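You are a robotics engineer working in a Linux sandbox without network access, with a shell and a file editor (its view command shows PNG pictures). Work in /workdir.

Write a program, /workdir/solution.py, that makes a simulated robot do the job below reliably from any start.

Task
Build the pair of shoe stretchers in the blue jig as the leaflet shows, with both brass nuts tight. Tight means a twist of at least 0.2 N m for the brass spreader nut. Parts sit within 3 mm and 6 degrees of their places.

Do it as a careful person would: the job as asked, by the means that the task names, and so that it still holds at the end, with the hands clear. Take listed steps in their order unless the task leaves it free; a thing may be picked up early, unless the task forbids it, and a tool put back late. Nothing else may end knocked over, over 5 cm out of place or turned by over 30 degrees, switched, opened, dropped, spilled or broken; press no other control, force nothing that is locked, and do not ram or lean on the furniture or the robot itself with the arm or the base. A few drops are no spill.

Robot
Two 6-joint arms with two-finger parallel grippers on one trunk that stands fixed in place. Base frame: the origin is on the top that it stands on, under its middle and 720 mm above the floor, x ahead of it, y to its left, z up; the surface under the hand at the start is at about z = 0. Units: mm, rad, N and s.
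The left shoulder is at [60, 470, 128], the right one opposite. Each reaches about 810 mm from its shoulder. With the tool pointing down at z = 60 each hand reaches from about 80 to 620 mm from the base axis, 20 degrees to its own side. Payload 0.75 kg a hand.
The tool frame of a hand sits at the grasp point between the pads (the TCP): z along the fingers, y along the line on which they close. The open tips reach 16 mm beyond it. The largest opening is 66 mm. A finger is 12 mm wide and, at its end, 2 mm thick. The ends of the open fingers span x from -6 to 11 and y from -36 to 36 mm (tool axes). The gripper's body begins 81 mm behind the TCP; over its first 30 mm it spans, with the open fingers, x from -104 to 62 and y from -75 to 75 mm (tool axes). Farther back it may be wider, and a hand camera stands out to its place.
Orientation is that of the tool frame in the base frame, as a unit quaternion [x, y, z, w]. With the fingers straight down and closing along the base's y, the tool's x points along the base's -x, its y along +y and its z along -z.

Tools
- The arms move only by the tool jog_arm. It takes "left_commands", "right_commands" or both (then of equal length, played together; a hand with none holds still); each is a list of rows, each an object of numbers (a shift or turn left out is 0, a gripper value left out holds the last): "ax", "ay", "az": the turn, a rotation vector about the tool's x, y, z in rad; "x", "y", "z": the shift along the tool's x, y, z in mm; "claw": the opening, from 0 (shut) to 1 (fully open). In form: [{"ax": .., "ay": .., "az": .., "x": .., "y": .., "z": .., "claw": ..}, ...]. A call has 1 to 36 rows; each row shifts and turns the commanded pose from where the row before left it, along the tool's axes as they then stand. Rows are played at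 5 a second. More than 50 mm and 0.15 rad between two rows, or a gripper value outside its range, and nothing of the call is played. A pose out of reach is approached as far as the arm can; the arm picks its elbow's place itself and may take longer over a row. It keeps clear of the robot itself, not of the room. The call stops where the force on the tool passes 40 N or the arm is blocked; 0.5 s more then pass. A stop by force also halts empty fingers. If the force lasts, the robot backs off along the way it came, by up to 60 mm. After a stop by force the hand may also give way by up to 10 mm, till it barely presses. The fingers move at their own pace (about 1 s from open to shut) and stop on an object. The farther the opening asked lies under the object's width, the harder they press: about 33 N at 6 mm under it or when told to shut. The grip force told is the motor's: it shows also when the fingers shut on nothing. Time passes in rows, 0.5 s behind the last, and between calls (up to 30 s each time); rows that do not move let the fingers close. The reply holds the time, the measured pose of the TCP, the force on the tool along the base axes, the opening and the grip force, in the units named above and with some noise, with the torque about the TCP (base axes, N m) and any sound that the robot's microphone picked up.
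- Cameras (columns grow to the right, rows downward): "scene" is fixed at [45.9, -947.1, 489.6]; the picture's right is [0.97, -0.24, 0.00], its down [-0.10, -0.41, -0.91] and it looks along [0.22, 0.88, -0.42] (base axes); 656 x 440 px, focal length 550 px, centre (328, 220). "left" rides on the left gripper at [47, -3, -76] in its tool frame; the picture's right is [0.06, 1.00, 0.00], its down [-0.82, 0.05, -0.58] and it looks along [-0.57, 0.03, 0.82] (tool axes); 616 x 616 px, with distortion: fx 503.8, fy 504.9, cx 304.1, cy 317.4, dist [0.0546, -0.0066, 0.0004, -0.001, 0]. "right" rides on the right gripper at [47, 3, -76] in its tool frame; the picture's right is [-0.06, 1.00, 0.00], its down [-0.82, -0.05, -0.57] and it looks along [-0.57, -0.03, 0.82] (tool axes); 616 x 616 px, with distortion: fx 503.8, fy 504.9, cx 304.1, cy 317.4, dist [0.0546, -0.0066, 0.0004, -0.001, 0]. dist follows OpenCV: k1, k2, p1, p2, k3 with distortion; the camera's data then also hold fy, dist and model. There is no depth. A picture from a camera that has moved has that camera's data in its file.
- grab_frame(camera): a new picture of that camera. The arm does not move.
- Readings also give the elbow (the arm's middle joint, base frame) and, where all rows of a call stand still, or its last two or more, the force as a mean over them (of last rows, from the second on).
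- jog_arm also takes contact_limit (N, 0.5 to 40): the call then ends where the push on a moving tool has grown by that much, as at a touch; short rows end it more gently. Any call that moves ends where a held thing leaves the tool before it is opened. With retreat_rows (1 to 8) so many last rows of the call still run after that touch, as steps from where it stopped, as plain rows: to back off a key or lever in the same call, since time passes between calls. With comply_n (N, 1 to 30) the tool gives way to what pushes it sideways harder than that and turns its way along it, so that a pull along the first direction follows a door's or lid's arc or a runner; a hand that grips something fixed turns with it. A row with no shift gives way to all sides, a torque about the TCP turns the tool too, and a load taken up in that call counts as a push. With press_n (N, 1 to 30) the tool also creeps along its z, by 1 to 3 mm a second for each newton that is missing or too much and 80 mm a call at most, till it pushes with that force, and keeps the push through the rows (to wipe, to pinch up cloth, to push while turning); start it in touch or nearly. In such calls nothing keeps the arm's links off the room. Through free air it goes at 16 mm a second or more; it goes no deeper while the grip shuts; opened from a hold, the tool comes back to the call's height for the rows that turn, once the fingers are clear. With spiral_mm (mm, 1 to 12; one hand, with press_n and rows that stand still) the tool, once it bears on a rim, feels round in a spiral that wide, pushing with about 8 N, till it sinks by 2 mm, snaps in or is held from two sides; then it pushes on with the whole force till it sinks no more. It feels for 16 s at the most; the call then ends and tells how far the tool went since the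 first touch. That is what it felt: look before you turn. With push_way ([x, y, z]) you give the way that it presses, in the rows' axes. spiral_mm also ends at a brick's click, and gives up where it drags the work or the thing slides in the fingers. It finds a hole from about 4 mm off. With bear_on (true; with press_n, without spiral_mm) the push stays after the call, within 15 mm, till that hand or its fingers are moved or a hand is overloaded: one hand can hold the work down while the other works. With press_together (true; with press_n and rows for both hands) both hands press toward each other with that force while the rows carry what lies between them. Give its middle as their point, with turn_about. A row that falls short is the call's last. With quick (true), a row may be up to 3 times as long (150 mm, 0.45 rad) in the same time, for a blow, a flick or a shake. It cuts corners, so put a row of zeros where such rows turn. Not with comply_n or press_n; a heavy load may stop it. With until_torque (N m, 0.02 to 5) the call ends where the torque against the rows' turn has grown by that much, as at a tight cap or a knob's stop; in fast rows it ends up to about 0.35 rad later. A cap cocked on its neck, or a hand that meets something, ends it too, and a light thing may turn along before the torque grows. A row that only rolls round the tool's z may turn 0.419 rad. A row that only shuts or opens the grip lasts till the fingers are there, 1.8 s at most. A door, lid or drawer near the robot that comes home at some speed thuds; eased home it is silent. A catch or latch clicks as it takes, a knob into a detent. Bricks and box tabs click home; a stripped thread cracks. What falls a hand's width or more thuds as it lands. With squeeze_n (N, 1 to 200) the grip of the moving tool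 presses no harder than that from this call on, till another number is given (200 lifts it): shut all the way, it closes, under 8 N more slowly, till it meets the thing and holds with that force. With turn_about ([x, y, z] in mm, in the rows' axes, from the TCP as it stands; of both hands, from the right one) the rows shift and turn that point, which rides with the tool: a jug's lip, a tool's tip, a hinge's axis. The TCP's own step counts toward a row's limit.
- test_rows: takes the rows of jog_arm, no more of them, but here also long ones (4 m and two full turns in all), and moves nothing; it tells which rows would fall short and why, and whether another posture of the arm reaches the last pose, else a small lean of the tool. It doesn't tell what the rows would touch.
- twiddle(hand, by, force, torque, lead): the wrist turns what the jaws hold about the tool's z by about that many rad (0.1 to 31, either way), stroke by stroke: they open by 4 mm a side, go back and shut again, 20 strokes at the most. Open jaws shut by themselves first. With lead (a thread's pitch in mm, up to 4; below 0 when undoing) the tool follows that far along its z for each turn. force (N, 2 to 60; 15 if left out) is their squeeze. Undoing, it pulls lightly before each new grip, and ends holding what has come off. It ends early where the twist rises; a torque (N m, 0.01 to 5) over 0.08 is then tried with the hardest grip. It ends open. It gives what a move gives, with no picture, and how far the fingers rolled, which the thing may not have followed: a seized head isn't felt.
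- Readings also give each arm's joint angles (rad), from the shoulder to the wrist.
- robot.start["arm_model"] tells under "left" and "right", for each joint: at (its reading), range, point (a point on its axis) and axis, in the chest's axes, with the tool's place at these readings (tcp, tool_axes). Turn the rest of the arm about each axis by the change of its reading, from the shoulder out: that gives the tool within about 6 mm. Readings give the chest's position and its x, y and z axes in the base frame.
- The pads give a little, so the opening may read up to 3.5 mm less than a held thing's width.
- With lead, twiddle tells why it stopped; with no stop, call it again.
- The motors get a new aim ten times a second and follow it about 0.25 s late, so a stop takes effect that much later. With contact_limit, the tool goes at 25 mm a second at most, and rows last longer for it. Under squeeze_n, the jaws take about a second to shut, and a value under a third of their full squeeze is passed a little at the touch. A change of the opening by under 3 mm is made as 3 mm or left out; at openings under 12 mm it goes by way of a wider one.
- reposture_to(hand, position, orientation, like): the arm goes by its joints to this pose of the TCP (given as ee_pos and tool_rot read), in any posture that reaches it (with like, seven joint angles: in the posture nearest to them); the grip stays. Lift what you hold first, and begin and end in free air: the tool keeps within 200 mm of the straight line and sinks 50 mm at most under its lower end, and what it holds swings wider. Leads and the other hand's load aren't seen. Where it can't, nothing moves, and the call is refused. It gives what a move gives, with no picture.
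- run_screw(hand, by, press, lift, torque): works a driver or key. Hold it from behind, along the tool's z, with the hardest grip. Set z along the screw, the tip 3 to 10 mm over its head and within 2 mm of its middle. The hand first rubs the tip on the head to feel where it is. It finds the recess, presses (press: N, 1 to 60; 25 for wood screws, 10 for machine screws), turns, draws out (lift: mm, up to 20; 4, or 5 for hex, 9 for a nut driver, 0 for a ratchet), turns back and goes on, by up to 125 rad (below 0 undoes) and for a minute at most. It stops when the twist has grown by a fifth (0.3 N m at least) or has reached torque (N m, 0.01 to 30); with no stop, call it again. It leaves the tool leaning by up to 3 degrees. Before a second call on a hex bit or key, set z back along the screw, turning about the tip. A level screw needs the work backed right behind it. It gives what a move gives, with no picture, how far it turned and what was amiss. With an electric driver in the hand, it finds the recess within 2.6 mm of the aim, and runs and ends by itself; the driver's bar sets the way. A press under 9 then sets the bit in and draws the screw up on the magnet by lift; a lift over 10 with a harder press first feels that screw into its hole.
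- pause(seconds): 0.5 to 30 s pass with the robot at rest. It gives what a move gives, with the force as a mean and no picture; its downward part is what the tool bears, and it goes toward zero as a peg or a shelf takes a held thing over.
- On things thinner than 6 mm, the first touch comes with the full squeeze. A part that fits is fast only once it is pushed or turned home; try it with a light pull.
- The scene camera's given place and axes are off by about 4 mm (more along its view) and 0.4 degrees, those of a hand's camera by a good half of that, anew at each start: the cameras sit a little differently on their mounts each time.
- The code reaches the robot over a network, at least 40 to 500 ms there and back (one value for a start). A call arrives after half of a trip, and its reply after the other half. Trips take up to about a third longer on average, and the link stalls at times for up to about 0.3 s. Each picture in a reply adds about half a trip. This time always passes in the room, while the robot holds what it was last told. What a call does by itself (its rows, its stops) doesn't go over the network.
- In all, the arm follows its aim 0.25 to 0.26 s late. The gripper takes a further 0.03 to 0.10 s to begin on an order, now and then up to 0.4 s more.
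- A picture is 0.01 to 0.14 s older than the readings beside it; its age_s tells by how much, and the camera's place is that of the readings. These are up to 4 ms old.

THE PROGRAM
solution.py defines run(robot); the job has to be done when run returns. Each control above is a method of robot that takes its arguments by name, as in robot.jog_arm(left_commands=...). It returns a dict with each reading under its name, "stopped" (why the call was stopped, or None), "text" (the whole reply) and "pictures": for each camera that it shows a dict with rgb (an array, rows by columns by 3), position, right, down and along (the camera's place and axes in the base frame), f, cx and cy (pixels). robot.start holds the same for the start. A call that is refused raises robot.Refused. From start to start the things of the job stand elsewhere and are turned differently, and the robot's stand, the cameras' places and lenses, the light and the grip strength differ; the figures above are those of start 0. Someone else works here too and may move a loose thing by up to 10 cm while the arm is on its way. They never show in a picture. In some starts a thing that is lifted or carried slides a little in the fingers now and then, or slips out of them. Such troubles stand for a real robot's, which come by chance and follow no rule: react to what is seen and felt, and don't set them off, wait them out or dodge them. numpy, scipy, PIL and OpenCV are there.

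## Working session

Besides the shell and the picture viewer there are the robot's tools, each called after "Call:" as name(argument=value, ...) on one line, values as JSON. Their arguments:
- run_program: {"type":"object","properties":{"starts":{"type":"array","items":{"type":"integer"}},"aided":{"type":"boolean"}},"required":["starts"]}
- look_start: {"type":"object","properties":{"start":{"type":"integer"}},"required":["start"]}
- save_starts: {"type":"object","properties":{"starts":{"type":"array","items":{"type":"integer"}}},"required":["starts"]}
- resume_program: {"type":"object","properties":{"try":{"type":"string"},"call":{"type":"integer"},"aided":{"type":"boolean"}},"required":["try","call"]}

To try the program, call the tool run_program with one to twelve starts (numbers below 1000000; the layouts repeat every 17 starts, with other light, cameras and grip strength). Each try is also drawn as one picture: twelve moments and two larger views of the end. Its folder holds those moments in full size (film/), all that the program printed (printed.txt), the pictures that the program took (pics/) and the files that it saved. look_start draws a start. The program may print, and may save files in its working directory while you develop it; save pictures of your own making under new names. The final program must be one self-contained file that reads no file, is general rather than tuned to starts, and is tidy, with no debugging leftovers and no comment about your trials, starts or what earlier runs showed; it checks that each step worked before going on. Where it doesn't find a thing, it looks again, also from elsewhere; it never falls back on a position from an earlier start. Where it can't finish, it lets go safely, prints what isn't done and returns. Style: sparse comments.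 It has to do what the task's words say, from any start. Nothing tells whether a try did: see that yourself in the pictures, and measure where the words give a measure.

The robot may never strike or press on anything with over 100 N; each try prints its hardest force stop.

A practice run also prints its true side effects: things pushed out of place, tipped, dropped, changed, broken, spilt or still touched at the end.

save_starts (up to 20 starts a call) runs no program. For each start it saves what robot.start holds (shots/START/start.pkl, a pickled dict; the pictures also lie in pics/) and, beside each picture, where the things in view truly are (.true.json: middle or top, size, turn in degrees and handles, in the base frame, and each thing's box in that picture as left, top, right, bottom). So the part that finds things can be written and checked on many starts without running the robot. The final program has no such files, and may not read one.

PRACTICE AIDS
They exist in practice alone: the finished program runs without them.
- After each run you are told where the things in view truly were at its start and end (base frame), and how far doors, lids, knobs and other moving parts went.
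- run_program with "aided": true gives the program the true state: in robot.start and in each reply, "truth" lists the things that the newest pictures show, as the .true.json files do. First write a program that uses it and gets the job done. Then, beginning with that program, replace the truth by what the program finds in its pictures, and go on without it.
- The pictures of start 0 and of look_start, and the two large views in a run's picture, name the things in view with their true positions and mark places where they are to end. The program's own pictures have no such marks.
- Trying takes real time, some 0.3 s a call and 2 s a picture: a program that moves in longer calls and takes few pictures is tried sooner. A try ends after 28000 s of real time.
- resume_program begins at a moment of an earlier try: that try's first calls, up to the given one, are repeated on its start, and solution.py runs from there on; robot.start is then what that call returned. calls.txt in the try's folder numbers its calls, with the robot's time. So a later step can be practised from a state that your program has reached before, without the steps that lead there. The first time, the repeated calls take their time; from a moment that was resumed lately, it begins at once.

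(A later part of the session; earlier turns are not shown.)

```bash
cd /workdir/my; cat seg.sh; W=200 ./seg.sh 025_start2008 246 870 | head -150
```

```text
#!/bin/bash
# seg.sh run from to [exclude]
grep -E "^\[" /workdir/runs/$1/log.txt | awk -F'[][ ]' -v a=$2 -v b=$3 '$2>=a && $2<=b' | grep -Ev "\] (${4:-cedar|steel|black|brass|arrived})" | sed 's/  */ /g; s/np.float64//g; s/\[ /[/g; s/ \]/]/g; s/(the readings.*//' | cut -c1-${W:-150}
[246 p102 t489] DROP spine [-16.27 58.61 100.04] 0.0
[246 p102 t489] TROUBLE let go for practice
[250 p102 t494] way 0 0 4.0 30.0 [28. 28.]
[252 p103 t496] way 0 0 4.0 30.0 [28. 28.]
[254 p104 t500] way 0 0 4.0 30.0 [28. 28.]
[256 p105 t504] -- spine 1
[256 p105 t504] plan spine 0.4 12 [(0, 0, 269), (1, 0, 269)]
[256 p105 t504] way 0.07 0 4.0 30.0 [28. 28.]
[258 p106 t512] confirm spine 0.79 0.1 0.1 1
[260 p106 t516] settle 1 [0.48 0.07 0.23]
[261 p106 t519] at grip [[1.06 0.59 0.31]]
[262 p106 t520] gripped 25.5 26.1
[264 p107 t522] load 0.68 [0.23 0.17 -0.12 0.13 -0.36 0.12] 25.5
[264 p107 t522] -- spine 1
[264 p107 t522] plan spine 1.5 2 [(0, 0, 0), (1, 0, 0)]
[264 p107 t522] way 0 0 4.0 28.5 [19.94 28.]
[266 p108 t524] slid 0.69 0.73 [-0.4 0.04 0.45 -0. -0.1 0.03]
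[266 p108 t524] load 0.73 [-0.41 0.04 0.45 -0.04 -0.07 0.03] 25.5
[266 p108 t524] miss [-0.32 3.3 40.51 -0.32 4.44 41.82] slack [0.25 0.07 0.2]
[267 p108 t527] settle 1 [0.57 0.47 3.78 0.56 -0.96 5.03]
[268 p108 t529] settle 2 [0.04 -0.81 2.47 0.04 -1.2 2.56]
[269 p108 t531] settle 3 [0.44 -1.6 0.31 0.44 -0.83 1.06]
[270 p108 t534] settle 4 [-0.5 0.54 0.65 -0.5 0.42 1.14]
[271 p108 t536] settle 5 [0.74 -0.29 -0.08 0.74 0.3 0.67]
[272 p109 t536] load 0.76 [-0.55 0.02 -0.28 -1.26 -3.74 -0.04] 25.5
[272 p109 t536] miss [1.66 0.07 -6.43 1.21 0.83 6.47] slack [0.17 -0.05 0.09]
[273 p109 t539] settle 6 [-1.35 0.86 0.71 -1.35 -0.21 0.59]
[274 p109 t541] settle 7 [0.49 0.47 1.17 0.49 0.61 0.91]
[275 p109 t543] settle 8 [-0.99 0.45 0.63 -0.99 0.36 0.99]
[276 p109 t545] settle 9 [0.03 -0.13 1.08 0.03 0.8 1.]
[277 p109 t548] settle 10 [0.37 -0.09 0.49 0.37 0.11 0.6]
[278 p110 t548] load 0.78 [-0.1 0.02 -0.06 -0.27 -3.91 0.07] 25.5
[278 p110 t548] miss [1.31 0.04 -6.99 0.85 0.1 6.] slack [0.32 -0.13 0.01]
[279 p110 t551] settle 11 [0.15 -1.82 1. 0.15 -1.97 0.24]
[280 p110 t553] settle 12 [-0.14 -0.38 -0.34 -0.14 -0.75 0.51]
[281 p110 t555] settle 13 [0.02 -0.17 0.43 0.02 -0.37 0.02]
[282 p111 t555] load 0.77 [0.4 0.01 0.21 -0.67 -2.7 -0.09] 25.5
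[282 p111 t555] miss [0.34 -0.64 -5.37 0.14 -0.81 3.33] slack [0.16 0.16 0.13]
[283 p111 t558] STOPPED jog_arm stopped in row 4 (left hand): the force on the tool changed by as much as was asked; the commanded pose now lies on the row's line, as far along as the tool got
[283 p111 t558] touch
[283 p111 t558] down [-0.15 -1.94 6.69]
[283 p111 t558] BLOCKED
[284 p111 t559] -- spine 1
[284 p111 t559] plan spine 4.5 2 [(0, 0, 0), (1, 0, 0)]
[284 p111 t559] way 0 0 4.0 30.0 [26.8 28.]
[286 p112 t560] slid 0.72 0.76 [0.23 -0.01 -0.3 -0.03 -0.82 0.03]
[286 p112 t560] load 0.76 [0.58 -0.04 -0.1 -1.07 -4.62 0.11] 25.5
[286 p112 t560] miss [-1.23 2.4 37.72 -1.35 2.01 44.49] slack [0.17 0.26 0.12]
[287 p112 t563] settle 1 [2.29 -0.33 3.83 2.28 0.58 5.34]
[288 p112 t566] settle 2 [-1.08 -0.64 2.62 -1.08 -1.22 2.63]
[289 p112 t568] settle 3 [-1.88 -0.27 0.63 -1.88 -1. 0.07]
[290 p112 t570] settle 4 [0.11 0.85 0.6 0.1 0.92 1.21]
[291 p112 t572] settle 5 [-0.79 0.42 0.55 -0.8 -0.31 0.38]
[292 p113 t572] slid 0.76 0.82 [-0.4 -0.01 -0.5 -0.05 -1.62 0.02]
[292 p113 t572] load 0.82 [-0.48 0.04 -0.54 0.13 -3.96 -0.22] 25.5
[292 p113 t572] miss [0.84 0.19 -6.65 0.4 0.86 6.14] slack [0.15 -0.03 0.03]
[293 p113 t575] settle 6 [-0.5 -1.08 1.44 -0.5 -2.06 1.64]
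[294 p113 t578] settle 7 [1.76 -1.04 1.26 1.75 -0.11 1.83]
[295 p113 t580] settle 8 [0.04 -0.73 1.35 0.04 -0.34 1.75]
[296 p113 t582] settle 9 [-0.34 0.37 0.7 -0.34 0.43 0.66]
[297 p114 t582] slid 0.72 0.79 [0.06 -0.02 -0.22 0.11 -1.91 0.18]
[297 p114 t582] load 0.79 [0.04 -0. -0.22 0.15 -3.84 -0.09] 25.5
[297 p114 t582] miss [0.46 -0.11 -6.35 0.03 0.93 6.25] slack [0.16 -0.05 0.02]
[298 p114 t585] settle 10 [-0.76 -0.2 0.71 -0.76 -0.51 0.48]
[299 p114 t587] settle 11 [0.69 0.99 0.98 0.69 0.48 0.89]
[300 p114 t589] settle 12 [-0.03 0.13 0.86 -0.03 -0. 1.04]
[301 p115 t589] load 0.79 [-0.13 0.02 -0.07 -0.56 -3.47 -0.18] 25.5
[301 p115 t589] miss [0.95 -0.29 -6.03 0.59 -0.06 5.52] slack [0.12 0.09 0.06]
[302 p115 t591] STOPPED jog_arm stopped in row 3 (left hand): the force on the tool changed by as much as was asked; the commanded pose now lies on the row's line, as far along as the tool got
[302 p115 t591] touch
[302 p115 t591] down [0.05 -1.72 7.61]
[302 p115 t591] BLOCKED
[303 p115 t593] -- spine 1
[303 p115 t593] plan spine 9.2 26 [(0, 0, 0), (5, 0, 0), (5, 0, 270), (1, 0, 270)]
[303 p115 t593] way 0.07 0 4.0 23.7 [28. 10.04]
[305 p116 t597] load 0.71 [-0.13 -0.01 -0.07 0.43 -1.6 0.75] 25.5
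[306 p116 t600] settle 1 [2.18 -0.29 2.32]
[307 p116 t602] settle 2 [0.47 -1. 0.25]
[308 p116 t603] put [1.66 -0.65 0.75]
[313 p117 t608] rests 0.81 ((1.3337593602341618), (0.006376383401321995))
[313 p117 t608] way 0 0 4.0 30.0 [13.46 28.]
[315 p118 t611] way 0 0 4.0 30.0 [28. 28.]
[317 p119 t614] way 0 0 4.0 30.0 [28. 28.]
[319 p120 t617] -- spine 1
[319 p120 t617] plan spine 0.4 6 [(0, 0, 269), (1, 0, 269)]
[319 p120 t617] way 0.07 0 0.6 26.2 [28. 23.41]
[321 p121 t624] confirm spine 0.8 0.3 0.2 0
[323 p121 t627] settle 1 [1.18 -0.88 -0.95]
[324 p121 t629] settle 2 [0.54 -0.39 1.44]
[325 p121 t632] at grip [[1.32 -0.55 -0.19]]
[326 p121 t633] gripped 25.5 26.1
[328 p122 t635] load 0.74 [-0.4 0.15 -0.09 -0.02 -0.02 -0.16] 25.5
[328 p122 t635] -- spine 1
[328 p122 t635] plan spine 0.7 2 [(0, 0, 0), (1, 0, 0)]
[328 p122 t635] way 0.07 1 0.7 26.2 [22.2 28.]
[330 p123 t640] load 0.67 [0.41 -0.01 0.21 0.05 -0.32 0.05] 25.5
[330 p123 t640] miss [-3.57 3.24 46.21 -3.58 4.23 45.85] slack [-0.05 0.06 0.03]
[331 p123 t644] settle 1 [-2.72 -6.39 4.11 -2.72 -7.19 3.63]
[332 p123 t646] settle 2 [-2.6 -1.42 5.15 -2.6 -1.76 5.39]
[333 p123 t648] settle 3 [-0.95 -0.64 3.57 -0.95 -1.68 4.15]
[334 p123 t650] settle 4 [-1.05 -1.59 2.56 -1.06 -3.37 3.14]
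[335 p123 t652] settle 5 [-0.62 -2.18 2.6 -0.62 -3.03 2.75]
[336 p124 t652] load 0.58 [-0.39 -0.79 -0.18 -1.3 0.69 0.23] 25.5
[336 p124 t652] miss [-0.37 -2.04 4.99 -0.4 -3.64 2.12] slack [0.06 -0.08 -0.1]
[337 p124 t655] settle 6 [-0.7 -1.65 3.23 -0.71 -2.65 3.5]
[338 p124 t658] settle 7 [-0.54 -1.89 2.33 -0.55 -2.86 3.25]
[339 p124 t660] settle 8 [-0.7 -1.79 2.74 -0.71 -2.23 2.99]
[340 p124 t662] settle 9 [-0.88 -2.11 2.25 -0.89 -2.67 2.8]
[341 p124 t664] settle 10 [-0.84 -1.57 2.53 -0.85 -2.48 2.46]
[342 p125 t664] slid 0.61 0.76 [-1.52 0.47 3.23 -0.01 -1.34 0.46]
[342 p125 t664] load 0.76 [-0.31 0.05 3.91 -1.75 -2.05 0.88] 25.5
[342 p125 t664] -- spine 1
[342 p125 t664] plan spine 0.0 2 [(0, 0, 0), (1, 0, 0)]
[342 p125 t664] way 0 0 5.9 2.4 [-5.49 28.]
[344 p126 t667] load 0.71 [0.5 0.05 0.26 0.52 -2.55 -0.83] 25.5
[344 p126 t667] miss [-2.29 6.35 21.5 -2.53 12.38 28.76] slack [0.25 -0. 0.22]
[345 p126 t670] settle 1 [2.22 -2.24 -1.68 2.21 -3.34 -0.67]
[346 p126 t672] settle 2 [1.15 1.15 -0.36 1.14 0.71 0.43]
[347 p126 t674] settle 3 [0.43 0.43 -1.48 0.43 -0.01 -1.37]
[348 p127 t674] slid 0.61 0.76 [0.54 -0.66 -0.02 0.34 -4.88 -0.45]
[348 p127 t674] load 0.76 [0.7 0.05 0.06 0.81 -5.61 -0.87] 25.5
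[348 p127 t674] miss [1.27 0.15 -7.07 1. 0.32 3.01] slack [0.16 -0.07 0.01]
[349 p127 t677] settle 4 [1.63 -1.13 -0.82 1.63 -0.42 -0.08]
[350 p127 t680] settle 5 [0.3 0.41 -1.27 0.3 -0.08 -0.77]
[351 p128 t680] slid 0.78 0.82 [-0.45 -0.01 -0.36 0.02 0.44 -0.02]
[351 p128 t680] load 0.82 [-0.46 -0.01 -0.37 0.07 -2.12 -0.07] 25.5
[351 p128 t680] miss [1.31 0.08 -5. 1.16 0.08 2.33] slack [0.13 -0.12 -0.05]
[352 p128 t682] settle 6 [1.67 1.47 0.58 1.67 0.92 0.63]
[353 p128 t685] settle 7 [0.46 -0.21 -1.04 0.46 0.2 -1.67]
[354 p129 t685] load 0.75 [-0.11 0. -0.05 0.1 -3.54 -0.12] 25.5
[354 p129 t685] miss [0.09 -0.11 -4.04 0.05 0.31 -0.2] slack [0.02 -0.1 -0.03]
[355 p129 t687] STOPPED jog_arm stopped in row 4 (left hand): the force on the tool changed by as much as was asked; the commanded pose now lies on the row's line, as far along as the tool got
[355 p129 t687] touch
[355 p129 t687] down [-0.22 -0.84 5.02]
[355 p129 t687] BLOCKED
[356 p129 t689] -- spine 1
[356 p129 t689] plan spine 0.1 2 [(0, 0, 0), (1, 0, 0)]
[356 p129 t689] way 0 0 4.0 30.0 [24.53 28.]
[358 p130 t690] load 0.73 [0.09 -0.01 0.04 -0.17 -2.63 0.2] 25.5
[358 p130 t690] miss [-0.97 2.2 39.55 -1.2 2.46 48.73] slack [0.21 0.02 0.06]
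[359 p130 t693] settle 1 [0.81 -1.54 3.71 0.8 -0.42 3.31]
[360 p130 t695] settle 2 [0.53 -1.52 0.46 0.53 -0.9 1.23]
[361 p130 t698] settle 3 [-1.05 -0.4 -1.68 -1.05 0. -2.15]
[362 p130 t700] settle 4 [0.45 -0.74 1.28 0.45 0.07 1.53]
[363 p130 t702] settle 5 [-0.27 0.66 -1.79 -0.27 0.59 -1.2]
[364 p131 t702] load 0.77 [0.11 -0.02 0.05 -0.18 -2.85 0.18] 25.5
[364 p131 t702] miss [-0. 0.75 -2.6 -0.01 0.67 -1.18] slack [0.19 0.21 0.14]
[365 p131 t704] down [-0.59 -0.94 -0.73]
[370 p132 t709] SET spine 1 0.78 0.79 [-0.14 -0.71 0.01] [-0.26 -0.68 0.56 0.11 0.11 0.08]
[370 p132 t709] way 0 0 4.0 30.0 [28. 28.]
```

```bash
cd /workdir/my; W=170 ./seg.sh 025_start2008 370 870 "cedar|steel|black|brass|arrived|settle|way|miss|load|slid" | head -150
```

```text
[370 p132 t709] SET spine 1 0.78 0.79 [-0.14 -0.71 0.01] [-0.26 -0.68 0.56 0.11 0.11 0.08]
[376 p135 t720] review spine 1 [-15.54 54.42 50.5] 0.76 1.0 [0.27 0.09 -0.42 0.09 -0.01 -0.06]
[376 p135 t720] -- spine -1
[459 p175 t869] review spine 1 [-15.28 54.36 50.5] 0.73 1.0 [0.07 0.2 -0.41 0.21 -0.01 -0.01]
[459 p175 t869] review left toe half None [59.33 -368.98 28.39] 0.97 1.0 [-0.08 0.07 -0.1 0.11 -0.06 0.01]
[459 p175 t869] review left toe half None [59.4 -233.81 28.35] 0.96 1.0 [-0.01 -0.34 -0.18 -0.39 -0.12 0.11]
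[459 p175 t869] review right toe half None [59.41 -166.72 28.16] 0.96 1.0 [-0.06 0.06 0.09 0.14 -0.05 -0.07]
[459 p175 t869] review right toe half None [24.63 -468. 18.1] 0.93 1.0 [-0.1 -0.03 -0.24 -0.15 -0.04 -0.01]
[459 p175 t869] review heel block None [-140.02 -183.33 31.9] 0.9 1.0 [-0.01 0.18 0.77 0.16 -0.18 0.05]
[459 p175 t869] review heel block None [-139.55 -397.47 32.67] 0.97 0.98 [-0.07 -0.22 -0.27 -0.29 -0.14 0.04]
[459 p175 t869] review wedge None [160.41 349.62 14.37] 0.84 1.0 [-0.23 -0.12 0.15 0.21 0.53 0.43]
[459 p175 t869] review wedge None [43.84 360.1 25.07] 0.87 1.0 [0.02 0. 0.26 -0.05 -0.55 -0.12]
[459 p175 t869] review nut None [-98.15 -238.25 17.19] 0.91 1.0 [0.02 0.11 0.31 -0.2 -0.38 -0.54]
[459 p175 t869] review nut None [-144.15 236.33 17.62] 0.94 1.0 [-0.08 0. 0.24 -0.44 -0.21 -2.25]
[459 p175 t869] found 11 [('heel block', [-140.0, -183.0, 33.0]), ('right toe half', [59.0, -167.0, 28.0]), ('right toe half', [25.0, -468.0, 18.0]), ('left toe half', [5
[459 p175 t869] -- spine -1
[539 p214 t1019] review spine 1 [-15.22 54.44 50.5] 0.77 0.96 [0.11 -0. -0.2 0.12 0.01 0.02]
[539 p214 t1019] review left toe half None [59.23 -368.93 28.38] 0.95 1.0 [0.08 0.17 0. 0.28 0.1 -0.07]
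[539 p214 t1019] review left toe half None [59.32 -233.93 28.16] 0.95 1.0 [0.04 0.13 0.31 0.02 0.23 -0.04]
[539 p214 t1019] review right toe half None [59.31 -166.77 28.26] 0.93 1.0 [-0.01 -0.06 -0.14 -0.25 0.03 0.07]
[539 p214 t1019] review right toe half None [24.52 -468.02 17.94] 0.94 1.0 [0.15 0.05 0.1 0.31 -0.14 0.07]
[539 p214 t1019] review heel block None [-139.95 -183.43 32.58] 0.96 1.0 [0.11 -0.15 0.24 -0.21 -0.06 0.01]
[539 p214 t1019] review heel block None [-139.65 -397.63 32.33] 0.92 1.0 [0.19 0.13 0.46 0.26 0.13 -0.13]
[539 p214 t1019] review wedge None [160.23 349.7 14.52] 0.86 1.0 [0.14 0.21 -0.12 0.2 -0.42 -0.2]
[539 p214 t1019] review wedge None [43.82 360.2 25.33] 0.88 1.0 [-0.26 -0.19 0.21 0.01 0.39 0.19]
[539 p214 t1019] review nut None [-98.11 -238.37 17.5] 0.9 1.0 [0.07 -0.21 0.27 -0.59 0.19 -2.21]
[539 p214 t1019] review nut None [-144.04 236.33 17.86] 0.9 1.0 [-0.01 -0.03 -0.21 0.25 0.77 2.13]
[539 p214 t1019] found 11 [('heel block', [-140.0, -183.0, 33.0]), ('right toe half', [59.0, -167.0, 28.0]), ('right toe half', [25.0, -468.0, 18.0]), ('left toe half', [
[539 p214 t1019] -- spine -1
[621 p254 t1161] review spine 1 [-15.1 54.41 50.5] 0.76 1.0 [-0.14 0.15 -0.59 0.12 -0.08 -0.03]
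[621 p254 t1161] review left toe half None [59.36 -368.91 28.37] 0.98 1.0 [0.07 -0.16 -0.06 -0.2 -0. 0.05]
[621 p254 t1161] review left toe half None [59.44 -233.85 28.26] 0.92 0.97 [-0.02 0.15 0.08 0.35 -0.02 -0.11]
[621 p254 t1161] review right toe half None [59.33 -166.69 28.17] 0.96 1.0 [-0.03 0.1 -0.12 0.12 -0.03 -0.07]
[621 p254 t1161] review right toe half None [24.64 -467.98 18.08] 0.98 1.0 [-0.07 -0.1 0.02 -0.34 0.24 -0.08]
[621 p254 t1161] review heel block None [-140.03 -183.35 32.79] 0.95 1.0 [-0.13 0.06 -0.18 0.01 0.16 0.1]
[621 p254 t1161] review heel block None [-139.43 -397.5 32.85] 0.93 1.0 [-0.12 -0.08 0.01 -0.19 -0.06 -0.05]
[621 p254 t1161] review wedge None [160.39 349.67 14.39] 0.86 1.0 [-0.24 -0.37 0.2 -0.38 0.84 -0.11]
[621 p254 t1161] review wedge None [43.59 360.29 25.54] 0.87 1.0 [-0.01 -0.15 -0.26 -0.52 0.2 0.13]
[621 p254 t1161] review nut None [-98.22 -238.24 17.77] 0.89 1.0 [0.1 0.08 0.18 0.59 -0.49 0.4]
[621 p254 t1161] review nut None [-144.13 236.35 17.65] 0.91 1.0 [0.2 -0.07 -0.45 -0.26 -0.27 -1.52]
[621 p254 t1161] found 11 [('heel block', [-140.0, -183.0, 33.0]), ('right toe half', [59.0, -167.0, 28.0]), ('right toe half', [25.0, -468.0, 18.0]), ('left toe half', [
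[621 p254 t1161] -- spine -1
[704 p294 t1329] review spine 1 [-15.29 54.45 50.5] 0.75 1.0 [0.03 -0.03 -0.4 0.1 -0.05 0.03]
[704 p294 t1329] review left toe half None [59.41 -368.96 28.25] 0.92 1.0 [0.04 0.08 -0.07 0.15 0.01 0.01]
[704 p294 t1329] review left toe half None [59.45 -233.91 28.46] 0.95 1.0 [0.02 -0.45 0.17 -0.83 -0.05 0.23]
[704 p294 t1329] review right toe half None [59.27 -166.69 28.04] 0.96 1.0 [0.01 0.03 0.26 0.05 0.03 -0.03]
[704 p294 t1329] review right toe half None [24.63 -468.05 17.98] 0.97 1.0 [-0.09 0.03 0.05 0.18 -0.07 0.03]
[704 p294 t1329] review heel block None [-139.96 -183.37 32.69] 0.94 1.0 [0.15 0.37 -0.69 0.3 -0.07 0.1]
[704 p294 t1329] review heel block None [-139.57 -397.5 32.84] 0.94 1.0 [0.01 0.26 -0.35 0.36 -0.01 0.17]
[704 p294 t1329] review wedge None [160.11 349.68 14.59] 0.87 1.0 [0.18 -0.08 0.17 -0.32 -0.59 -0.03]
[704 p294 t1329] review wedge None [43.57 360.25 25.28] 0.91 1.0 [0.11 0.11 -0.27 0.12 -0.05 -0.22]
[704 p294 t1329] review nut None [-98.26 -238.27 17.95] 0.9 1.0 [-0.06 0.19 -0.75 0.82 0.79 -0.92]
[704 p294 t1329] review nut None [-144.3 236.31 17.19] 0.91 1.0 [-0.05 0.05 0.19 0.17 -0.54 -1.38]
[704 p294 t1329] found 11 [('heel block', [-140.0, -184.0, 32.0]), ('right toe half', [59.0, -167.0, 28.0]), ('right toe half', [25.0, -468.0, 18.0]), ('left toe half', [
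[704 p294 t1329] -- spine -1
[786 p334 t1476] review spine 1 [-15.28 54.43 50.5] 0.74 1.0 [-0.01 0.15 0.2 0.24 0.12 -0.03]
[786 p334 t1476] review left toe half None [59.45 -368.91 28.23] 0.96 1.0 [-0.18 -0.08 0.07 -0.13 -0.13 -0.07]
[786 p334 t1476] review left toe half None [59.39 -233.9 28.44] 0.95 1.0 [-0.02 0.18 -0.23 0.28 -0.08 -0.12]
[786 p334 t1476] review right toe half None [59.28 -166.7 28.25] 0.94 1.0 [0.01 -0.1 0.1 0.15 0.12 -0.]
[786 p334 t1476] review right toe half None [24.53 -468.07 18.04] 0.96 1.0 [-0.11 -0.07 -0.32 -0.17 -0.04 -0.02]
[786 p334 t1476] review heel block None [-140.11 -183.56 31.97] 0.92 1.0 [-0.11 -0.39 0.35 -0.04 0.05 -0.26]
[786 p334 t1476] review heel block None [-139.58 -397.46 32.48] 0.93 1.0 [0.13 0.03 0.46 -0. -0.04 -0.03]
[786 p334 t1476] review wedge None [160.11 349.64 14.76] 0.87 1.0 [0.06 0.06 -0.15 -0.17 -0.44 0.01]
[786 p334 t1476] review wedge None [43.67 360.19 25.01] 0.89 1.0 [-0.11 0.06 0.23 0.21 -0.01 -0.14]
[786 p334 t1476] review nut None [-98.28 -238.38 17.2] 0.91 1.0 [-0.23 -0.13 -0.01 -0.79 0.8 1.83]
[786 p334 t1476] review nut None [-144.19 236.32 17.38] 0.89 1.0 [0.14 -0.08 0.14 -0.54 -0.11 -1.52]
[786 p334 t1476] found 11 [('heel block', [-140.0, -183.0, 32.0]), ('right toe half', [59.0, -167.0, 28.0]), ('right toe half', [24.0, -468.0, 18.0]), ('left toe half', [
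[786 p334 t1476] -- spine -1
[869 p374 t1647] review spine 1 [-15.22 54.41 50.5] 0.73 1.0 [-0.09 0.1 -0.47 0.13 -0.05 -0.]
[869 p374 t1647] review left toe half None [59.25 -369.02 28.38] 0.92 1.0 [-0.04 0.1 -0.11 0.03 -0. -0.]
[869 p374 t1647] review left toe half None [59.38 -233.91 28.37] 0.97 1.0 [-0.08 0.22 -0.58 0.45 -0.04 0.02]
[869 p374 t1647] review right toe half None [59.32 -166.84 28.2] 0.94 1.0 [-0.01 -0.03 -0.35 -0.41 -0.2 0.1]
[869 p374 t1647] review right toe half None [24.42 -468.13 17.8] 0.97 1.0 [0.17 0.04 0.17 0.09 -0.05 -0.02]
[869 p374 t1647] review heel block None [-139.99 -183.32 32.35] 0.95 1.0 [0.19 -0.29 -0.36 -0.41 0.02 0.04]
[869 p374 t1647] review heel block None [-139.46 -397.4 32.92] 0.95 1.0 [-0.07 0.08 0.09 0.07 -0.17 0.16]
[869 p374 t1647] review wedge None [160.2 349.69 14.61] 0.86 1.0 [-0.19 0.32 -0.22 0.69 0.89 0.09]
[869 p374 t1647] review wedge None [43.65 360.29 25.25] 0.9 1.0 [0.07 0. 0.47 0.15 -0.22 0.02]
[869 p374 t1647] review nut None [-98.14 -238.32 17.19] 0.93 1.0 [0.12 -0.35 -0.1 -0.55 -0.82 2.45]
[869 p374 t1647] review nut None [-144.31 236.3 17.51] 0.9 1.0 [-0.3 0.01 0.03 0.12 0.93 1.75]
[869 p374 t1647] found 11 [('heel block', [-140.0, -183.0, 32.0]), ('right toe half', [59.0, -167.0, 28.0]), ('right toe half', [25.0, -468.0, 18.0]), ('left toe half', [
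[870 p374 t1668] DONE [('spine', -1), ('left toe half', 1), ('left toe half', -1), ('right toe half', 1), ('right toe half', -1), ('heel block', 1), ('heel block', -1), (
[870 p374 t1668] cpu 205.988896111
```

```bash
cd /workdir/my; W=200 ./seg.sh 025_start2008 0 250 "cedar|steel|black|brass|arrived|settle|way|miss|load|slid|review (left|right|heel|wedge|nut)" | tail -60; ls ../runs/025_start2008 ../runs/025_start2008/film
```

```text
[101 p47 t186] found 12 [('heel block', [-140.0, -183.0, 33.0]), ('right toe half', [59.0, -167.0, 28.0]), ('right toe half', [25.0, -468.0, 18.0]), ('left toe half', [59.0, -369.0, 28.0]), ('left toe
[101 p47 t186] -- spine 1
[101 p47 t186] plan spine 0.4 12 [(0, 0, 269), (1, 0, 269)]
[101 p47 t186] plan spine 0.4 10 [(0, 0, 269), (1, 0, 269)]
[103 p48 t218] confirm spine 0.85 0.3 0.1 0
[107 p48 t227] at grip [[0.33 0.41 -0.3]]
[108 p48 t228] gripped 25.5 26.1
[110 p49 t230] -- spine 1
[110 p49 t230] plan spine 2.3 2 [(0, 0, 0), (1, 0, 0)]
[113 p49 t235] DROP spine [-13.18 82.53 129.18] 0.0
[113 p49 t235] TROUBLE let go for practice
[123 p52 t250] review spine None [-5.25 175.18 39.99] 0.78 0.42 [0.27 0.29 -0.29 0.2 0.03 0.47]
[129 p55 t261] review spine None [-5.25 175.18 39.99] 0.78 0.89 [0.08 0.11 -0.08 0.02 0.15 0.52]
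[212 p95 t408] review spine None [-5.09 176.23 39.64] 0.81 0.72 [0.02 -0.06 0.27 -0.05 -0. -0.01]
[212 p95 t408] found 11 [('heel block', [-140.0, -183.0, 32.0]), ('right toe half', [59.0, -167.0, 28.0]), ('right toe half', [25.0, -468.0, 18.0]), ('left toe half', [59.0, -369.0, 28.0]), ('left toe
[212 p95 t408] -- spine 1
[212 p95 t408] plan spine 0.4 12 [(0, 0, 269), (1, 0, 269)]
[215 p96 t433] confirm spine 0.84 0.3 0.2 0
[219 p96 t441] at grip [[0.76 0.88 0.37]]
[220 p96 t442] gripped 25.5 26.1
[222 p97 t444] -- spine 1
[222 p97 t444] plan spine 0.2 2 [(0, 0, 0), (1, 0, 0)]
[225 p97 t449] DROP spine [-17.32 57.73 102.91] 0.0
[225 p97 t449] TROUBLE let go for practice
[235 p100 t468] -- spine 1
[235 p100 t468] plan spine 0.4 10 [(0, 0, 269), (1, 0, 269)]
[237 p101 t476] confirm spine 0.8 0.1 0.1 0
[240 p101 t482] at grip [[1.26 0.19 -0.1]]
[241 p101 t483] gripped 25.5 26.1
[243 p102 t485] -- spine 1
[243 p102 t485] plan spine 1.7 2 [(0, 0, 0), (1, 0, 0)]
[246 p102 t489] DROP spine [-16.27 58.61 100.04] 0.0
[246 p102 t489] TROUBLE let go for practice
../runs/025_start2008:
calls.txt
ck
film
film.png
log.txt
ov
pics
printed.txt
solution.py
tape.pkl
tp

../runs/025_start2008/film:
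00_0s.png
01_39s.png
02_100s.png
03_149s.png
04_246s.png
05_389s.png
06_570s.png
07_887s.png
08_1036s.png
09_1213s.png
10_1498s.png
11_1668s.png
```

```bash
cd /workdir/my; cat src/e_parts.py
```

```text
# ---------------------------------------------------------------- finding the parts

class Kind:
    """A sort of part. Its holds are (closing axis, width, depths of the fingertips, {place: cost})."""

    def __init__(self, name, shape, tint, fair, weight_at, seat, entry, holds, twins=np.eye(4)[None]):
        self.name, self.shape, self.tint, self.fair, shape.tint = name, shape, tint, fair, tint
        self.weight_at, self.seat, self.entry = np.array(weight_at, float), seat, entry
        self.holds, self.twins, self.base, self.riders = holds, twins, self, ()

    def grips(self):
        """Poses of the tool in the part's frame, with their widths and costs. A wedge seen face on hides its tilt."""
        found = []
        for axis, width, depths, places in self.holds:
            along = X if axis[2] else -Z
            frame = make(rotation=np.column_stack([np.cross(axis, along), axis, along]))
            for place, depth, angle, flip in itertools.product(places, depths, degrees(0, 345, 15), (0, np.pi)):
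                grip = (make(place) @ frame @ turn(Y, angle) @ turn(Z, flip)
                        @ shift(0 if self is NUT else -PAD_MIDDLE, 0, depth - FINGERTIP))
                face_on = self is WEDGE and grip[2, :3] @ LINE_OF_SIGHT < -0.95
                if hand_distance(apply(inv(grip), self.shape.surface), width) > -0.7:
                    found.append((grip, width, places[place] + 0.15 * (max(depths) - depth) + 2.5 * face_on))
        return tuple(map(np.array, zip(*found)))

    def stances(self):
        """The part's poses at rest on a level top, under its centre of mass, with the angle that would tip each."""
        points = self.shape.hull - self.weight_at
        planes = planes_of(points)
        found = []
        for plane in planes[np.argsort(-planes[:, 3])]:
            down = plane[:3]
            if all(down @ pose[2, :3] > -0.9 for pose, _ in found):
                upright = make(rotation=Rotation.align_vectors([-Z], [down])[0].as_matrix())
                standing = apply(upright, points)
                foot = standing[standing[:, 2] < plane[3] + 0.2, :2]
                room = -ConvexHull(foot, qhull_options='QJ').equations[:, 2].max()
                if room > 0.5:
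                    found.append((shift(z=-plane[3]) @ upright @ make(-self.weight_at), np.arctan2(room, -plane[3])))
        return found


class Part:
    def __init__(self, kind, pose):
        self.kind, self.shape, self.pose = kind, kind.shape, pose
        self.station, self.looks, self.tight, self.misses = None, 0, False, 0
        self.taken, self.stud_offset = pose, np.zeros(3)

    @property
    def points(self):
        return apply(self.pose, self.shape.surface)

    @property
    def place(self):
        return apply(self.pose, self.shape.middle)


def toe_kind(name, hand):
    return Kind(name, toe_shape(hand), 'cedar', 0.77, (44, 14 * hand, 14), shift(140, 10 * hand, 4), 26.5, [
        (Y, 32.8, (0, 3, 6), {(x, 16.4 * hand, 12): abs(x - 32) / 25 for x in (14, 18, 22, 32, 42, 52)}),
        (Z, 33.4, (0, 4), {(x, 9 * hand, 16.7): 0.5 for x in (14, 28, 42)}),
        (unit(hand * Y - Z), 44.5, (4, 8), {(x, 15.4 * hand, 17.2): 2 for x in (20, 32, 44)}),
        (unit(hand * Y + Z), 37.7, (5, 9), {(x, 13.8 * hand, 13.2): 3 for x in (20, 32, 44)})])


SPINE = Kind('spine', spine_shape(), 'steel', 0.66, (121, 0, 9), shift(-118.3, 0, POCKET_FLOOR), POCKET_DEPTH, [
    (Y, 26.1, (5, 8), {(x, 0, 15): (120 - x) / 10 for x in (80, 92, 104, 108, 112, 116, 120)}),
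    (Z, 9.1, (11, 15), {(x, 0, 14.9): 3 + (116 - x) / 10 for x in (96, 106, 116)})])
LEFT_TOE, RIGHT_TOE = toe_kind('left toe half', 1), toe_kind('right toe half', -1)
HEEL = Kind('heel block', heel_shape(), 'cedar', 0.77, (-25, 0, 20), shift(49.9, 0, 4), 26.5, [
    (Y, 45.2, (2, 6), {(x, 0, z): abs(x + 22) / 20 + (z - 14) / 30 for x in (-12, -22, -30) for z in (14, 22)}),
    (X, 54.6, (2, 6), {(-27.3, 0, z): 1.5 for z in (14, 22)}),
    (Z, 42.3, (5,), {(x, y, 21.1): 0.5 for x in (-12, -24, -34) for y in (-8, 0, 8)})])
WEDGE = Kind('wedge', wedge_shape(), 'black', 0.7, (0, 0, 16.8), shift(170, 0, 18.6), 38.8, [
    (X, 30.0, (3, 7), {(0, 0, 10): 0.2, (0, 0, 16): 0, (0, 0, 22): 0.3}),
    (Y, 40.0, (0, 2, 5), {(x, 0, 22.5): 0.4 for x in (-5, 0, 5)}),
    (Z, 26.9, (3, 7), {(x, 0, 13.45): 1.5 for x in (-8, 0, 8)})], turn(Z, degrees(0, 180, 180)))
NUT = Kind('nut', nut_shape(), 'brass', 0.65, (0, 0, 6), shift(170, 0, 45.5), 11.9, [
    *((axis, 25.4, (1.5, 3), {(0, 0, 6): 0}) for axis in at(ring(0, 0, 1, 12)[:6], 0)),
    (Z, 12.0, (-3, 2), {(0, 0, 6): 2})],
    np.concatenate([turn(Z, degrees(0, 15, 15)) @ flip for flip in (np.eye(4), shift(z=12) @ turn(X, np.pi))]))
KINDS = (SPINE, LEFT_TOE, RIGHT_TOE, HEEL, WEDGE, NUT)


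@functools.lru_cache
def laden_spine(riders):
    """A spine with parts of these kinds on it, as one sort of part."""
    shape = Shape()
    shape.include(SPINE.shape, np.zeros(3))
    for rider in riders:
        shape.include(rider.shape, rider.seat[:3, 3])
    kind = Kind('stretcher', shape, 'cedar', 0.6, SPINE.weight_at, SPINE.seat, SPINE.entry, SPINE.holds[:1])
    kind.base, kind.riders, kind.stances = SPINE, riders, SPINE.stances[:1]
    return kind


def ground(points):
    x, y = np.abs(points[..., 0]), np.abs(points[..., 1])
    return np.where((x < 135) & (y < 105), JIG_TOP, np.where((x < 150) & (y < 420), MAT, TABLE))


def hover(shape, pose):
    points = apply(pose, shape.sparse)
    return (points[..., 2] - ground(points)).min(-1)


def silhouette(view, shape, pose, screen, cell, half):
    """What the shape hides of a square that lies in the xy plane of a screen's frame."""
    image, back = np.zeros((2 * half + 1,) * 2, np.float32), inv(screen)
    eye = apply(back, view.pose[:3, 3])
    for corners in shape.corners:
        rays = apply(back @ pose, corners) - eye
        flat = (eye[:2] - rays[:, :2] * eye[2] / np.minimum(rays[:, 2:], -1)) / cell + half
        cv2.fillConvexPoly(image, cv2.convexHull((flat[:, ::-1] * 16).astype(np.int32)), 1, shift=4)
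    return image


def square(screen, cell, half):
    return apply(screen, np.dstack([*np.mgrid[-half:half + 1, -half:half + 1] * cell, np.zeros((2 * half + 1,) * 2)]))


def best_views(views, points, count):
    """The pictures that show these points best, from different sides, and the share that the second best shows."""
    ways = np.array([view.pose[:3, 3] - points.mean(0) for view in views]).reshape(-1, 3)
    shown = np.array([view.shows(points[None]).mean() for view in views]) * (unit(ways)[:, 2] > 0.5)
    worth, chosen = shown ** 2 * (shown > 0.2) / np.sqrt(norm(ways) + 100), []
    while len(chosen) < count and worth.any():
        i = worth.argmax()
        chosen.append(views[i])
        worth = worth * np.minimum(1, 0.3 + 2 * norm(unit(ways) - unit(ways[i])))
        worth[i] = 0
    return chosen, np.sort(np.r_[0, 0, shown])[-2]


def likeness(view, points, kind):
    return np.max([view.evidence(points, tint) for tint in {piece.tint for piece in (kind.base, *kind.riders)}], 0)


def overlap(kind, pose, views):
    """How well the shape's silhouette agrees with the area of its colour."""
    cell, inside, whole = kind.shape.radius / 45, 0.0, 1.0
    for view in views:
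        screen = make(apply(pose, kind.shape.middle), view.pose[:3, :3]) @ DOWN
        evidence = likeness(view, square(screen, cell, 62), kind)
        shade = silhouette(view, kind.shape, pose, screen, cell, 62)
        rim = cv2.dilate(shade, np.ones((int(10 / cell),) * 2)) - shade
        inside += (shade * np.maximum(evidence, 0)).sum()
        whole += (shade * np.abs(evidence) + rim * np.maximum(evidence, 0)).sum()
    return inside / whole


LOOSE, LEVEL = stiffness(8, 8, 5, 0.2, 0.2, 0.3), stiffness(8, 8, 0.1, 0.003, 0.003, 0.3)
WIDE = (8, 8, 5, 5, 3, 2.5)


def refine(kind, pose, views, blockers, prior=LOOSE, spans=WIDE, pivot=None):
    """The pose that fits the pictures, near a given one, and a score of up to 1 for it."""
    if kind is SPINE and prior is LOOSE and spans[0] > 5:
        pose, spans = align(kind.shape, pose, views, spans[:-2], LEVEL, blockers=blockers)[0], spans[-3:]
    pose, share, _ = align(kind.shape, pose, views, spans, prior, pivot, blockers)
    return pose, (share + overlap(kind, pose, views)) / 2


def guesses(kind, place, views, attitudes, lifts, count):
    """The poses near a place whose silhouettes cover the part's colour best."""
    shape = kind.shape
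    cell, half, reach = (shape.radius / 36, 46, 26) if kind.base is SPINE else (shape.radius / 18, 24, 12)
    maps = [likeness(view, square(make(place), cell, half + reach), kind) for view in views]
    poses = make(place) @ attitudes @ make(-shape.middle)
    poses[:, 2, 3] -= hover(shape, poses)
    poses = np.concatenate([shift(z=lift) @ poses for lift in lifts])
    below = place[2] - apply(poses, shape.middle[None])[:, 0, 2]
    if len(lifts) > 1:
        poses = poses[np.argsort(np.abs(below - 3))[:3 * len(attitudes)]]
    else:
        poses[:, 2, 3] += np.maximum(below - 15, 0)
    scores = []
    for pose in poses:
        match = sum(cv2.matchTemplate(evidence, silhouette(view, shape, pose, make(place), cell, half), cv2.TM_CCORR)
                    for view, evidence in zip(views, maps))
        pose[:2, 3] += (np.array(np.unravel_index(match.argmax(), match.shape)) - reach) * cell
        scores.append(match.max() * cell ** 2)
    chosen = []
    for i in np.argsort(scores)[::-1]:
        if all(apart(kind, poses[i], other)[1] > 8 / shape.radius + 0.1 for _, other in chosen):
            chosen.append((scores[i], poses[i]))
            if len(chosen) == count:
                break
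    return chosen


def distinct(kind, scores, poses, count, gap):
    """The best poses that differ by more than a gap at the part's ends, with their scores."""
    chosen, ends = [], apply(poses, kind.shape.middle + kind.shape.radius * np.eye(3))
    scores = np.array(scores, float)
    while len(chosen) < count and np.isfinite(scores).any():
        i = scores.argmax()
        chosen.append((scores[i], poses[i]))
        scores[norm(ends - ends[i]).max(1) < gap] = -np.inf
    return chosen


def rolled_spines(level, place, views, random):
    """Like guesses, for a spine that is rolled or propped up: level poses, rolled and improved by random steps."""
    shape, maps = SPINE.shape, []
    for view in views:
        pixels = np.stack(np.meshgrid(*[np.arange(0, n, 2.0) for n in view.size]), -1)
        distance = norm(place - view.pose[:3, 3])
        evidence = view.evidence(view.pose[:3, 3] + view.rays(pixels) * distance, 'steel')
        maps.append(cv2.GaussianBlur(evidence, (0, 0), 0.6 * view.focal / distance) * distance ** 2)

    def covered(poses):
        total = 0
        for view, evidence in zip(views, maps):
            seen = np.float32(inv(view.pose) @ poses)
            points, normals = apply(seen, shape.patches[0]), shape.patches[1] @ np.swapaxes(seen[:, :3, :3], 1, 2)
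            depth = np.maximum(points[..., 2], 50)
            area = np.maximum(-np.einsum('npk,npk->np', points, normals), 0) / (depth * depth * depth)
            pixels = points[..., :2] * (view.focal / depth)[..., None] + view.centre
            total += (area * sample(evidence, pixels / 2)).sum(1)
        return total

    axis = shift(103, 0, 15)
    poses = np.concatenate([pose @ axis @ turn(Z, flip) @ turn(X, degrees(0, 340, 20)) @ inv(axis)
                            for pose in level[:3] for flip in (0, np.pi)])
    poses[:, 2, 3] -= hover(shape, poses)
    scores = covered(poses)
    for size in np.geomspace(6, 0.8, 24):
        best = np.argsort(-scores)[:max(int(0.87 * len(scores)), 8)]
        poses, scores, count = poses[best], scores[best], 12 * len(best)
        steps = random.normal(0, size, (count, 6)) * (random.random((count, 6)) < 0.5) / (1, 1, 1, 30, 103, 103)
        tries = poses @ axis @ exp6(steps).reshape(12, -1, 4, 4) @ inv(axis)
        rated = covered(tries.reshape(-1, 4, 4)).reshape(12, -1)
        i = rated.argmax(0), np.arange(len(poses))
        poses, scores = np.where((rated[i] > scores)[:, None, None], tries[i], poses), np.maximum(rated[i], scores)
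    return distinct(SPINE, scores, poses, 5, 8)


def apart(kind, a, b):
    """The distance and the angle between two poses of a part, up to its symmetry."""
    distance = norm(apply(a, kind.shape.middle) - apply(b, kind.shape.middle))
    if kind is NUT:
        return distance, np.arccos(min(abs(a[:3, 2] @ b[:3, 2]), 1))
    cosine = (np.einsum('ij,nij->n', b[:3, :3], (a @ kind.twins)[:, :3, :3]).max() - 1) / 2
    return distance, np.arccos(np.clip(cosine, -1, 1))


def sunk(kind, pose, blockers):
    """How far a part in this pose would reach into the ground or into other things, beyond what its holes allow."""
    points, depths = apply(pose, kind.shape.surface[::3]), [0, -hover(kind.shape, pose) - 1 - 3 * (kind is SPINE)]
    for shape, place in blockers:
        local = apply(inv(place), points)
        if norm(local - shape.middle).min() < shape.radius:
            depths += [-outside(planes, local).min() - 3 for planes in shape.solids]
    return max(depths)


def identify(tint, place, views, blockers):
    """The part that best explains a patch of colour, with its score."""
    kinds = [kind for kind in KINDS if kind.tint == tint]
    around = at(ring(0, 0, kinds[0].shape.radius, 12), 0)
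    views = best_views(views, place + np.vstack([around * 0.8, around * 0.3]), 4)[0]
    piled = tint != 'steel' and (np.abs(place[:2]) < (140, 125)).all()
    random, best, found = np.random.default_rng(len(blockers)), (0.0, None), []
    for stage in range(3 if views else 0):
        earlier, found, rolled = found, [], stage == 2 and tint == 'steel'
        for kind in kinds:
            near = [pose for _, pose, other in earlier[:4] if other is kind]
            if stage == 0:
                attitudes = [turn(Z, degrees(0, 355, 5 if kind is SPINE else 10)) @ pose
                             for pose, _ in kind.stances[:1 if kind is SPINE else 6]]
            elif stage == 1:
                spread = 0.05 if kind is SPINE else 0.22
                attitudes = [exp6(np.c_[np.zeros((100, 3)), random.normal(0, spread, (100, 3))]) @ pose
                             for pose in near]
            else:
                attitudes = [make(rotation=Rotation.random(200 if kind is NUT else 1000, random).as_matrix())]
            if rolled:
                found = [(*guess, kind) for guess in rolled_spines(near, place, views[:3], random)]
            elif attitudes:
                attitudes = make(rotation=np.concatenate(attitudes)[:, :3, :3])
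                lifts = np.arange(0, 57, 7.0) if piled else [0.0]
                found += [(*guess, kind) for guess in guesses(kind, place, views[:3], attitudes, lifts, 4)]
        found.sort(key=lambda guess: -guess[0])
        for cover, pose, kind in found:
            if cover > max(0.8 * found[0][0], 100):
                pose, score = refine(kind, pose, views, blockers, spans=(5, 5, 3, 2.5) if rolled else WIDE)
                score -= 0.02 * sunk(kind, pose, blockers)
                best = (score, Part(kind, pose)) if score > best[0] else best
        if best[0] > GOOD[tint] or best[0] < POOR - 0.1 * (piled or tint == 'steel'):
            break
    return best


GOOD, POOR, FAIR = {'cedar': 0.87, 'steel': 0.78, 'black': 0.8, 'brass': 0.83}, 0.5, 0.68


def discover(views, parts, furniture, places):
    """Add to the parts whatever else the pictures show over these places, given as a grid."""
    for tint in ('cedar', 'steel', 'black', 'brass'):
        tried, misses, changed = np.zeros(places.shape[:2], bool), 0, True
        while misses < 3:
            blockers = [(part.shape, part.pose) for part in parts]
            if changed:
                for view in views:
                    view.cover(blockers, furniture)
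                maps = np.array([agreement(views, places + Z * height, tint) - height / 500 for height in HEIGHTS])
            level, *cell = np.unravel_index((maps * ~tried).argmax(), maps.shape)
            complete = all(sum(part.kind is kind for part in parts) >= 2 for kind in KINDS if kind.tint == tint)
            if (maps * ~tried).max() < (0.55 if complete else 0.3):
                break
            place = places[tuple(cell)] + Z * HEIGHTS[level]
            score, part = identify(tint, place, views, blockers)
            changed = score > FAIR and (score > GOOD[tint] or sum(other.kind is part.kind for other in parts) < 2)
            tried |= norm((places - place)[..., :2]) < (12 if changed else 30)
            LOG(tint, place, round(maps[level, cell[0], cell[1]], 2), round(score, 2), part and part.kind.name)
            if changed:
                parts.append(part)
            else:
                misses += 1


def agreement(views, points, tint):
    """How far all pictures agree that there is something of this tint at each point."""
    votes = np.array([view.evidence(points, tint) for view in views])
    agreed = np.where(votes > 0, votes, 2 * votes).sum(0) / (np.abs(votes).sum(0) + 0.4)
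    return cv2.GaussianBlur(np.maximum(agreed, 0), (0, 0), {'brass': 1.3, 'black': 1.7}.get(tint, 2.5))


HEIGHTS = (7, 17, 28, 39, 50)
```

View /workdir/runs/025_start2008/film/11_1668s.png

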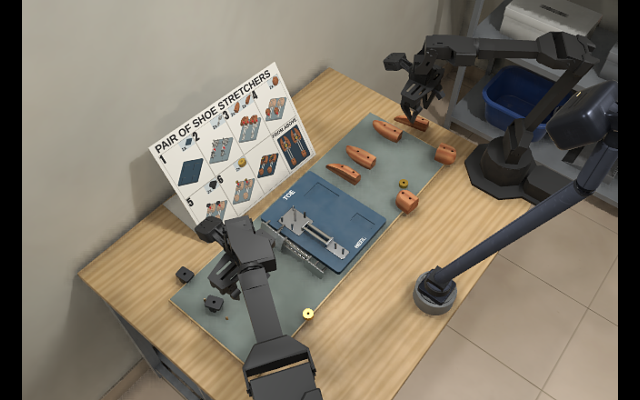

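```bash
cd /workdir/my; W=200 ./seg.sh 025_start2008 113 215 "arrived|settle|way|miss|load|slid|review (left|right|heel|wedge|nut)" | tail -40; cat off.py | head -80; ls ../runs/025_start2008/pics | head -70 | tr '\n' ' '
```

```text
[113 p49 t235] DROP spine [-13.18 82.53 129.18] 0.0
[113 p49 t235] TROUBLE let go for practice
[123 p52 t250] review spine None [-5.25 175.18 39.99] 0.78 0.42 [0.27 0.29 -0.29 0.2 0.03 0.47]
[129 p55 t261] review spine None [-5.25 175.18 39.99] 0.78 0.89 [0.08 0.11 -0.08 0.02 0.15 0.52]
[212 p95 t408] review spine None [-5.09 176.23 39.64] 0.81 0.72 [0.02 -0.06 0.27 -0.05 -0. -0.01]
[212 p95 t408] steel [-60. 520. 17.7] 0.52 0.44 spine
[212 p95 t408] steel [-28. 520. 17.7] 0.48 0.46 spine
[212 p95 t408] steel [-96. 520. 17.7] 0.46 0.48 spine
[212 p95 t408] found 11 [('heel block', [-140.0, -183.0, 32.0]), ('right toe half', [59.0, -167.0, 28.0]), ('right toe half', [25.0, -468.0, 18.0]), ('left toe half', [59.0, -369.0, 28.0]), ('left toe
[212 p95 t408] -- spine 1
[212 p95 t408] plan spine 0.4 12 [(0, 0, 269), (1, 0, 269)]
[215 p96 t433] confirm spine 0.84 0.3 0.2 0
# offline helpers
from dev import *
import sol, devrun, glob
from sol import *
def load(run,call):
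    ck=max(int(os.path.basename(p)[:-4]) for p in glob.glob(f'/workdir/runs/{run}/ck/*.pkl') if int(os.path.basename(p)[:-4])<=call)
    job=devrun.restore(f'/workdir/runs/{run}/ck/{ck}.pkl',None)
    return modern(job,run,ck)
_t={}
def modern(job,run,ck):
    if hasattr(job.arms[0],'mounts'): return job
    t=_t.get(run) or tape(f'/workdir/runs/{run}'); _t[run]=t
    for arm in job.arms:
        arm.sightings=[(make(arm.shoulder)@forward(q,arm.side)@arm.mount,c,w) for q,c,w in arm.sightings]
        keep=arm.q,arm.opening,arm.twist; arm.mounts=[]
        for n,k,d in t[:ck]:
            if not d.get('pictures'): last=d
            elif arm.name in d['pictures']:
                arm.read(last); arm.mounts.append(log6(inv(make(arm.shoulder)@forward(arm.q,arm.side))@camera_pose(d['pictures'][arm.name])))
        arm.q,arm.opening,arm.twist=keep; arm.mount=exp6(np.median(arm.mounts,0))
        told,c,w=arm.sightings.pop(); arm.learn(told,c,np.linalg.inv(np.linalg.inv(w)-VIEW_NOISE))
        arm.offset=np.zeros(6); arm.sent=forward(arm.command,arm.side)
    for p in job.parts+[a.load for a in job.arms if a.load]: p.taken=p.pose; p.stud_offset=np.zeros(3)
    return job
class Stub:
    'ideal arms; pictures come from a list'
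    class Refused(Exception): pass
    def __init__(s,job,run,pics=()):
        s.job,s.run,s.pics=job,run,list(pics); s.pose={a.name:forward(a.q,a.side) for a in job.arms}; s.open={a.name:a.opening for a in job.arms}; s.rows=0
        for a in job.arms: a.robot=s; a.restart()
    def reply(s):
        r=dict(stopped=None,text='')
        for a in s.job.arms:
            P=s.pose[a.name]; r.update({a.name+'_ee_pos':P[:3,3]+a.shoulder,a.name+'_joint angles':np.insert(inverse(P,a.side),2,0),a.name+'_gripper_width':s.open[a.name],a.name+'_moment':np.zeros(3)})
        return r
    def pause(s,**k): return s.reply()
    def jog_arm(s,**k):
        for n in ('left','right'):
            for row in k.get(n+'_commands',()):
                t=np.array([row.get(x,0) for x in('x','y','z','ax','ay','az')],float); assert norm(t[:3])<=50 and (norm(t[3:])<=.15 or not t[:5].any()),t
                s.pose[n]=s.pose[n]@exp6(t); s.rows+=1
                if 'claw' in row: s.open[n]=max(row['claw']*66,24.4)
        return s.reply()
    def grab_frame(s,camera):
        pic=s.pics.pop(0); t=_t.get(s.run) or tape(f'/workdir/runs/{s.run}'); _t[s.run]=t
        for n,k,d in t:
            if not d.get('pictures'): last=d
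            elif d['pictures'].get(camera,{}).get('rgb')==pic:
                s.job.arms[camera=='right'].read(last)
                return dict(pictures={camera:{**d['pictures'][camera],'rgb':cv2.imread(f'/workdir/runs/{s.run}/tp/{pic}.png')[:,:,::-1].copy()}})

def getview(job,run,pic,cal=True):
    t=_t.setdefault(run,None) or tape(f'/workdir/runs/{run}'); _t[run]=t
    last=None
    for n,k,d in t:
        if d.get('pictures'):
            for c,p in d['pictures'].items():
                if p['rgb']==pic:
                    arm=job.arms[c=='right']; arm.read(last)
                    v=View(arm,{**p,'rgb':cv2.imread(f'/workdir/runs/{run}/tp/{pic}.png')[:,:,::-1].copy()})
                    if cal: calibrate(v,job.blockers()+([(arm.load.shape,v.tool@arm.load.pose)] if arm.load else []))
                    return v
        else: last=d
def zoom(view,items,box=None,k=3,resid=True):
    im=cv2.resize(view.image[:,:,::-1],None,fx=k,fy=k,interpolation=cv2.INTER_CUBIC)
    for (sh,T),c in zip(items,((0,255,0),(0,0,255),(255,255,0),(255,0,255))*5):
        for p in view.outline(sh,T,step=2.5)[1]: cv2.circle(im,tuple(int(round(v*k+(k-1)/2)) for v in p),1,c,-1)
    im=im[::-1,::-1]
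    if box: im=im[box[1]*k:box[3]*k,box[0]*k:box[2]*k]
    return np.ascontiguousarray(im)
def upgrade(job):
    for k,v in dict(failures=[],counted=12,searches=1,unsure=[],inspected=False).items(): job.__dict__.setdefault(k,v)
    for a in job.arms: a.__dict__.setdefault('width',0)
    for p in job.parts+[a.load for a in job.arms if a.load]:
        for k,v in dict(looks=0,misses=0,tight=False).items(): p.__dict__.setdefault(k,v)
    return job
000_left.json 000_left.png 000_right.json 000_right.png 000_scene.json 000_scene.png 002_left.json 002_left.png 004_right.json 004_right.png 008_left.json 008_left.png 011_left.json 011_left.png 013_left.json 013_left.png 016_left.json 016_left.png 018_left.json 018_left.png 021_left.json 021_left.png 024_left.json 024_left.png 027_left.json 027_left.png 029_left.json 029_left.png 034_right.json 034_right.png 037_right.json 037_right.png 039_right.json 039_right.png 042_right.json 042_right.png 044_right.json 044_right.png 047_right.json 047_right.png 050_right.json 050_right.png 052_right.json 052_right.png 055_right.json 055_right.png 057_right.json 057_right.png 059_right.json 059_right.png 062_right.json 062_right.png 064_right.json 064_right.png 067_right.json 067_right.png 069_right.json 069_right.png 071_right.json 071_right.png 074_right.json 074_right.png 077_right.json 077_right.png 079_right.json 079_right.png 082_right.json 082_right.png 084_right.json 084_right.png 
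```

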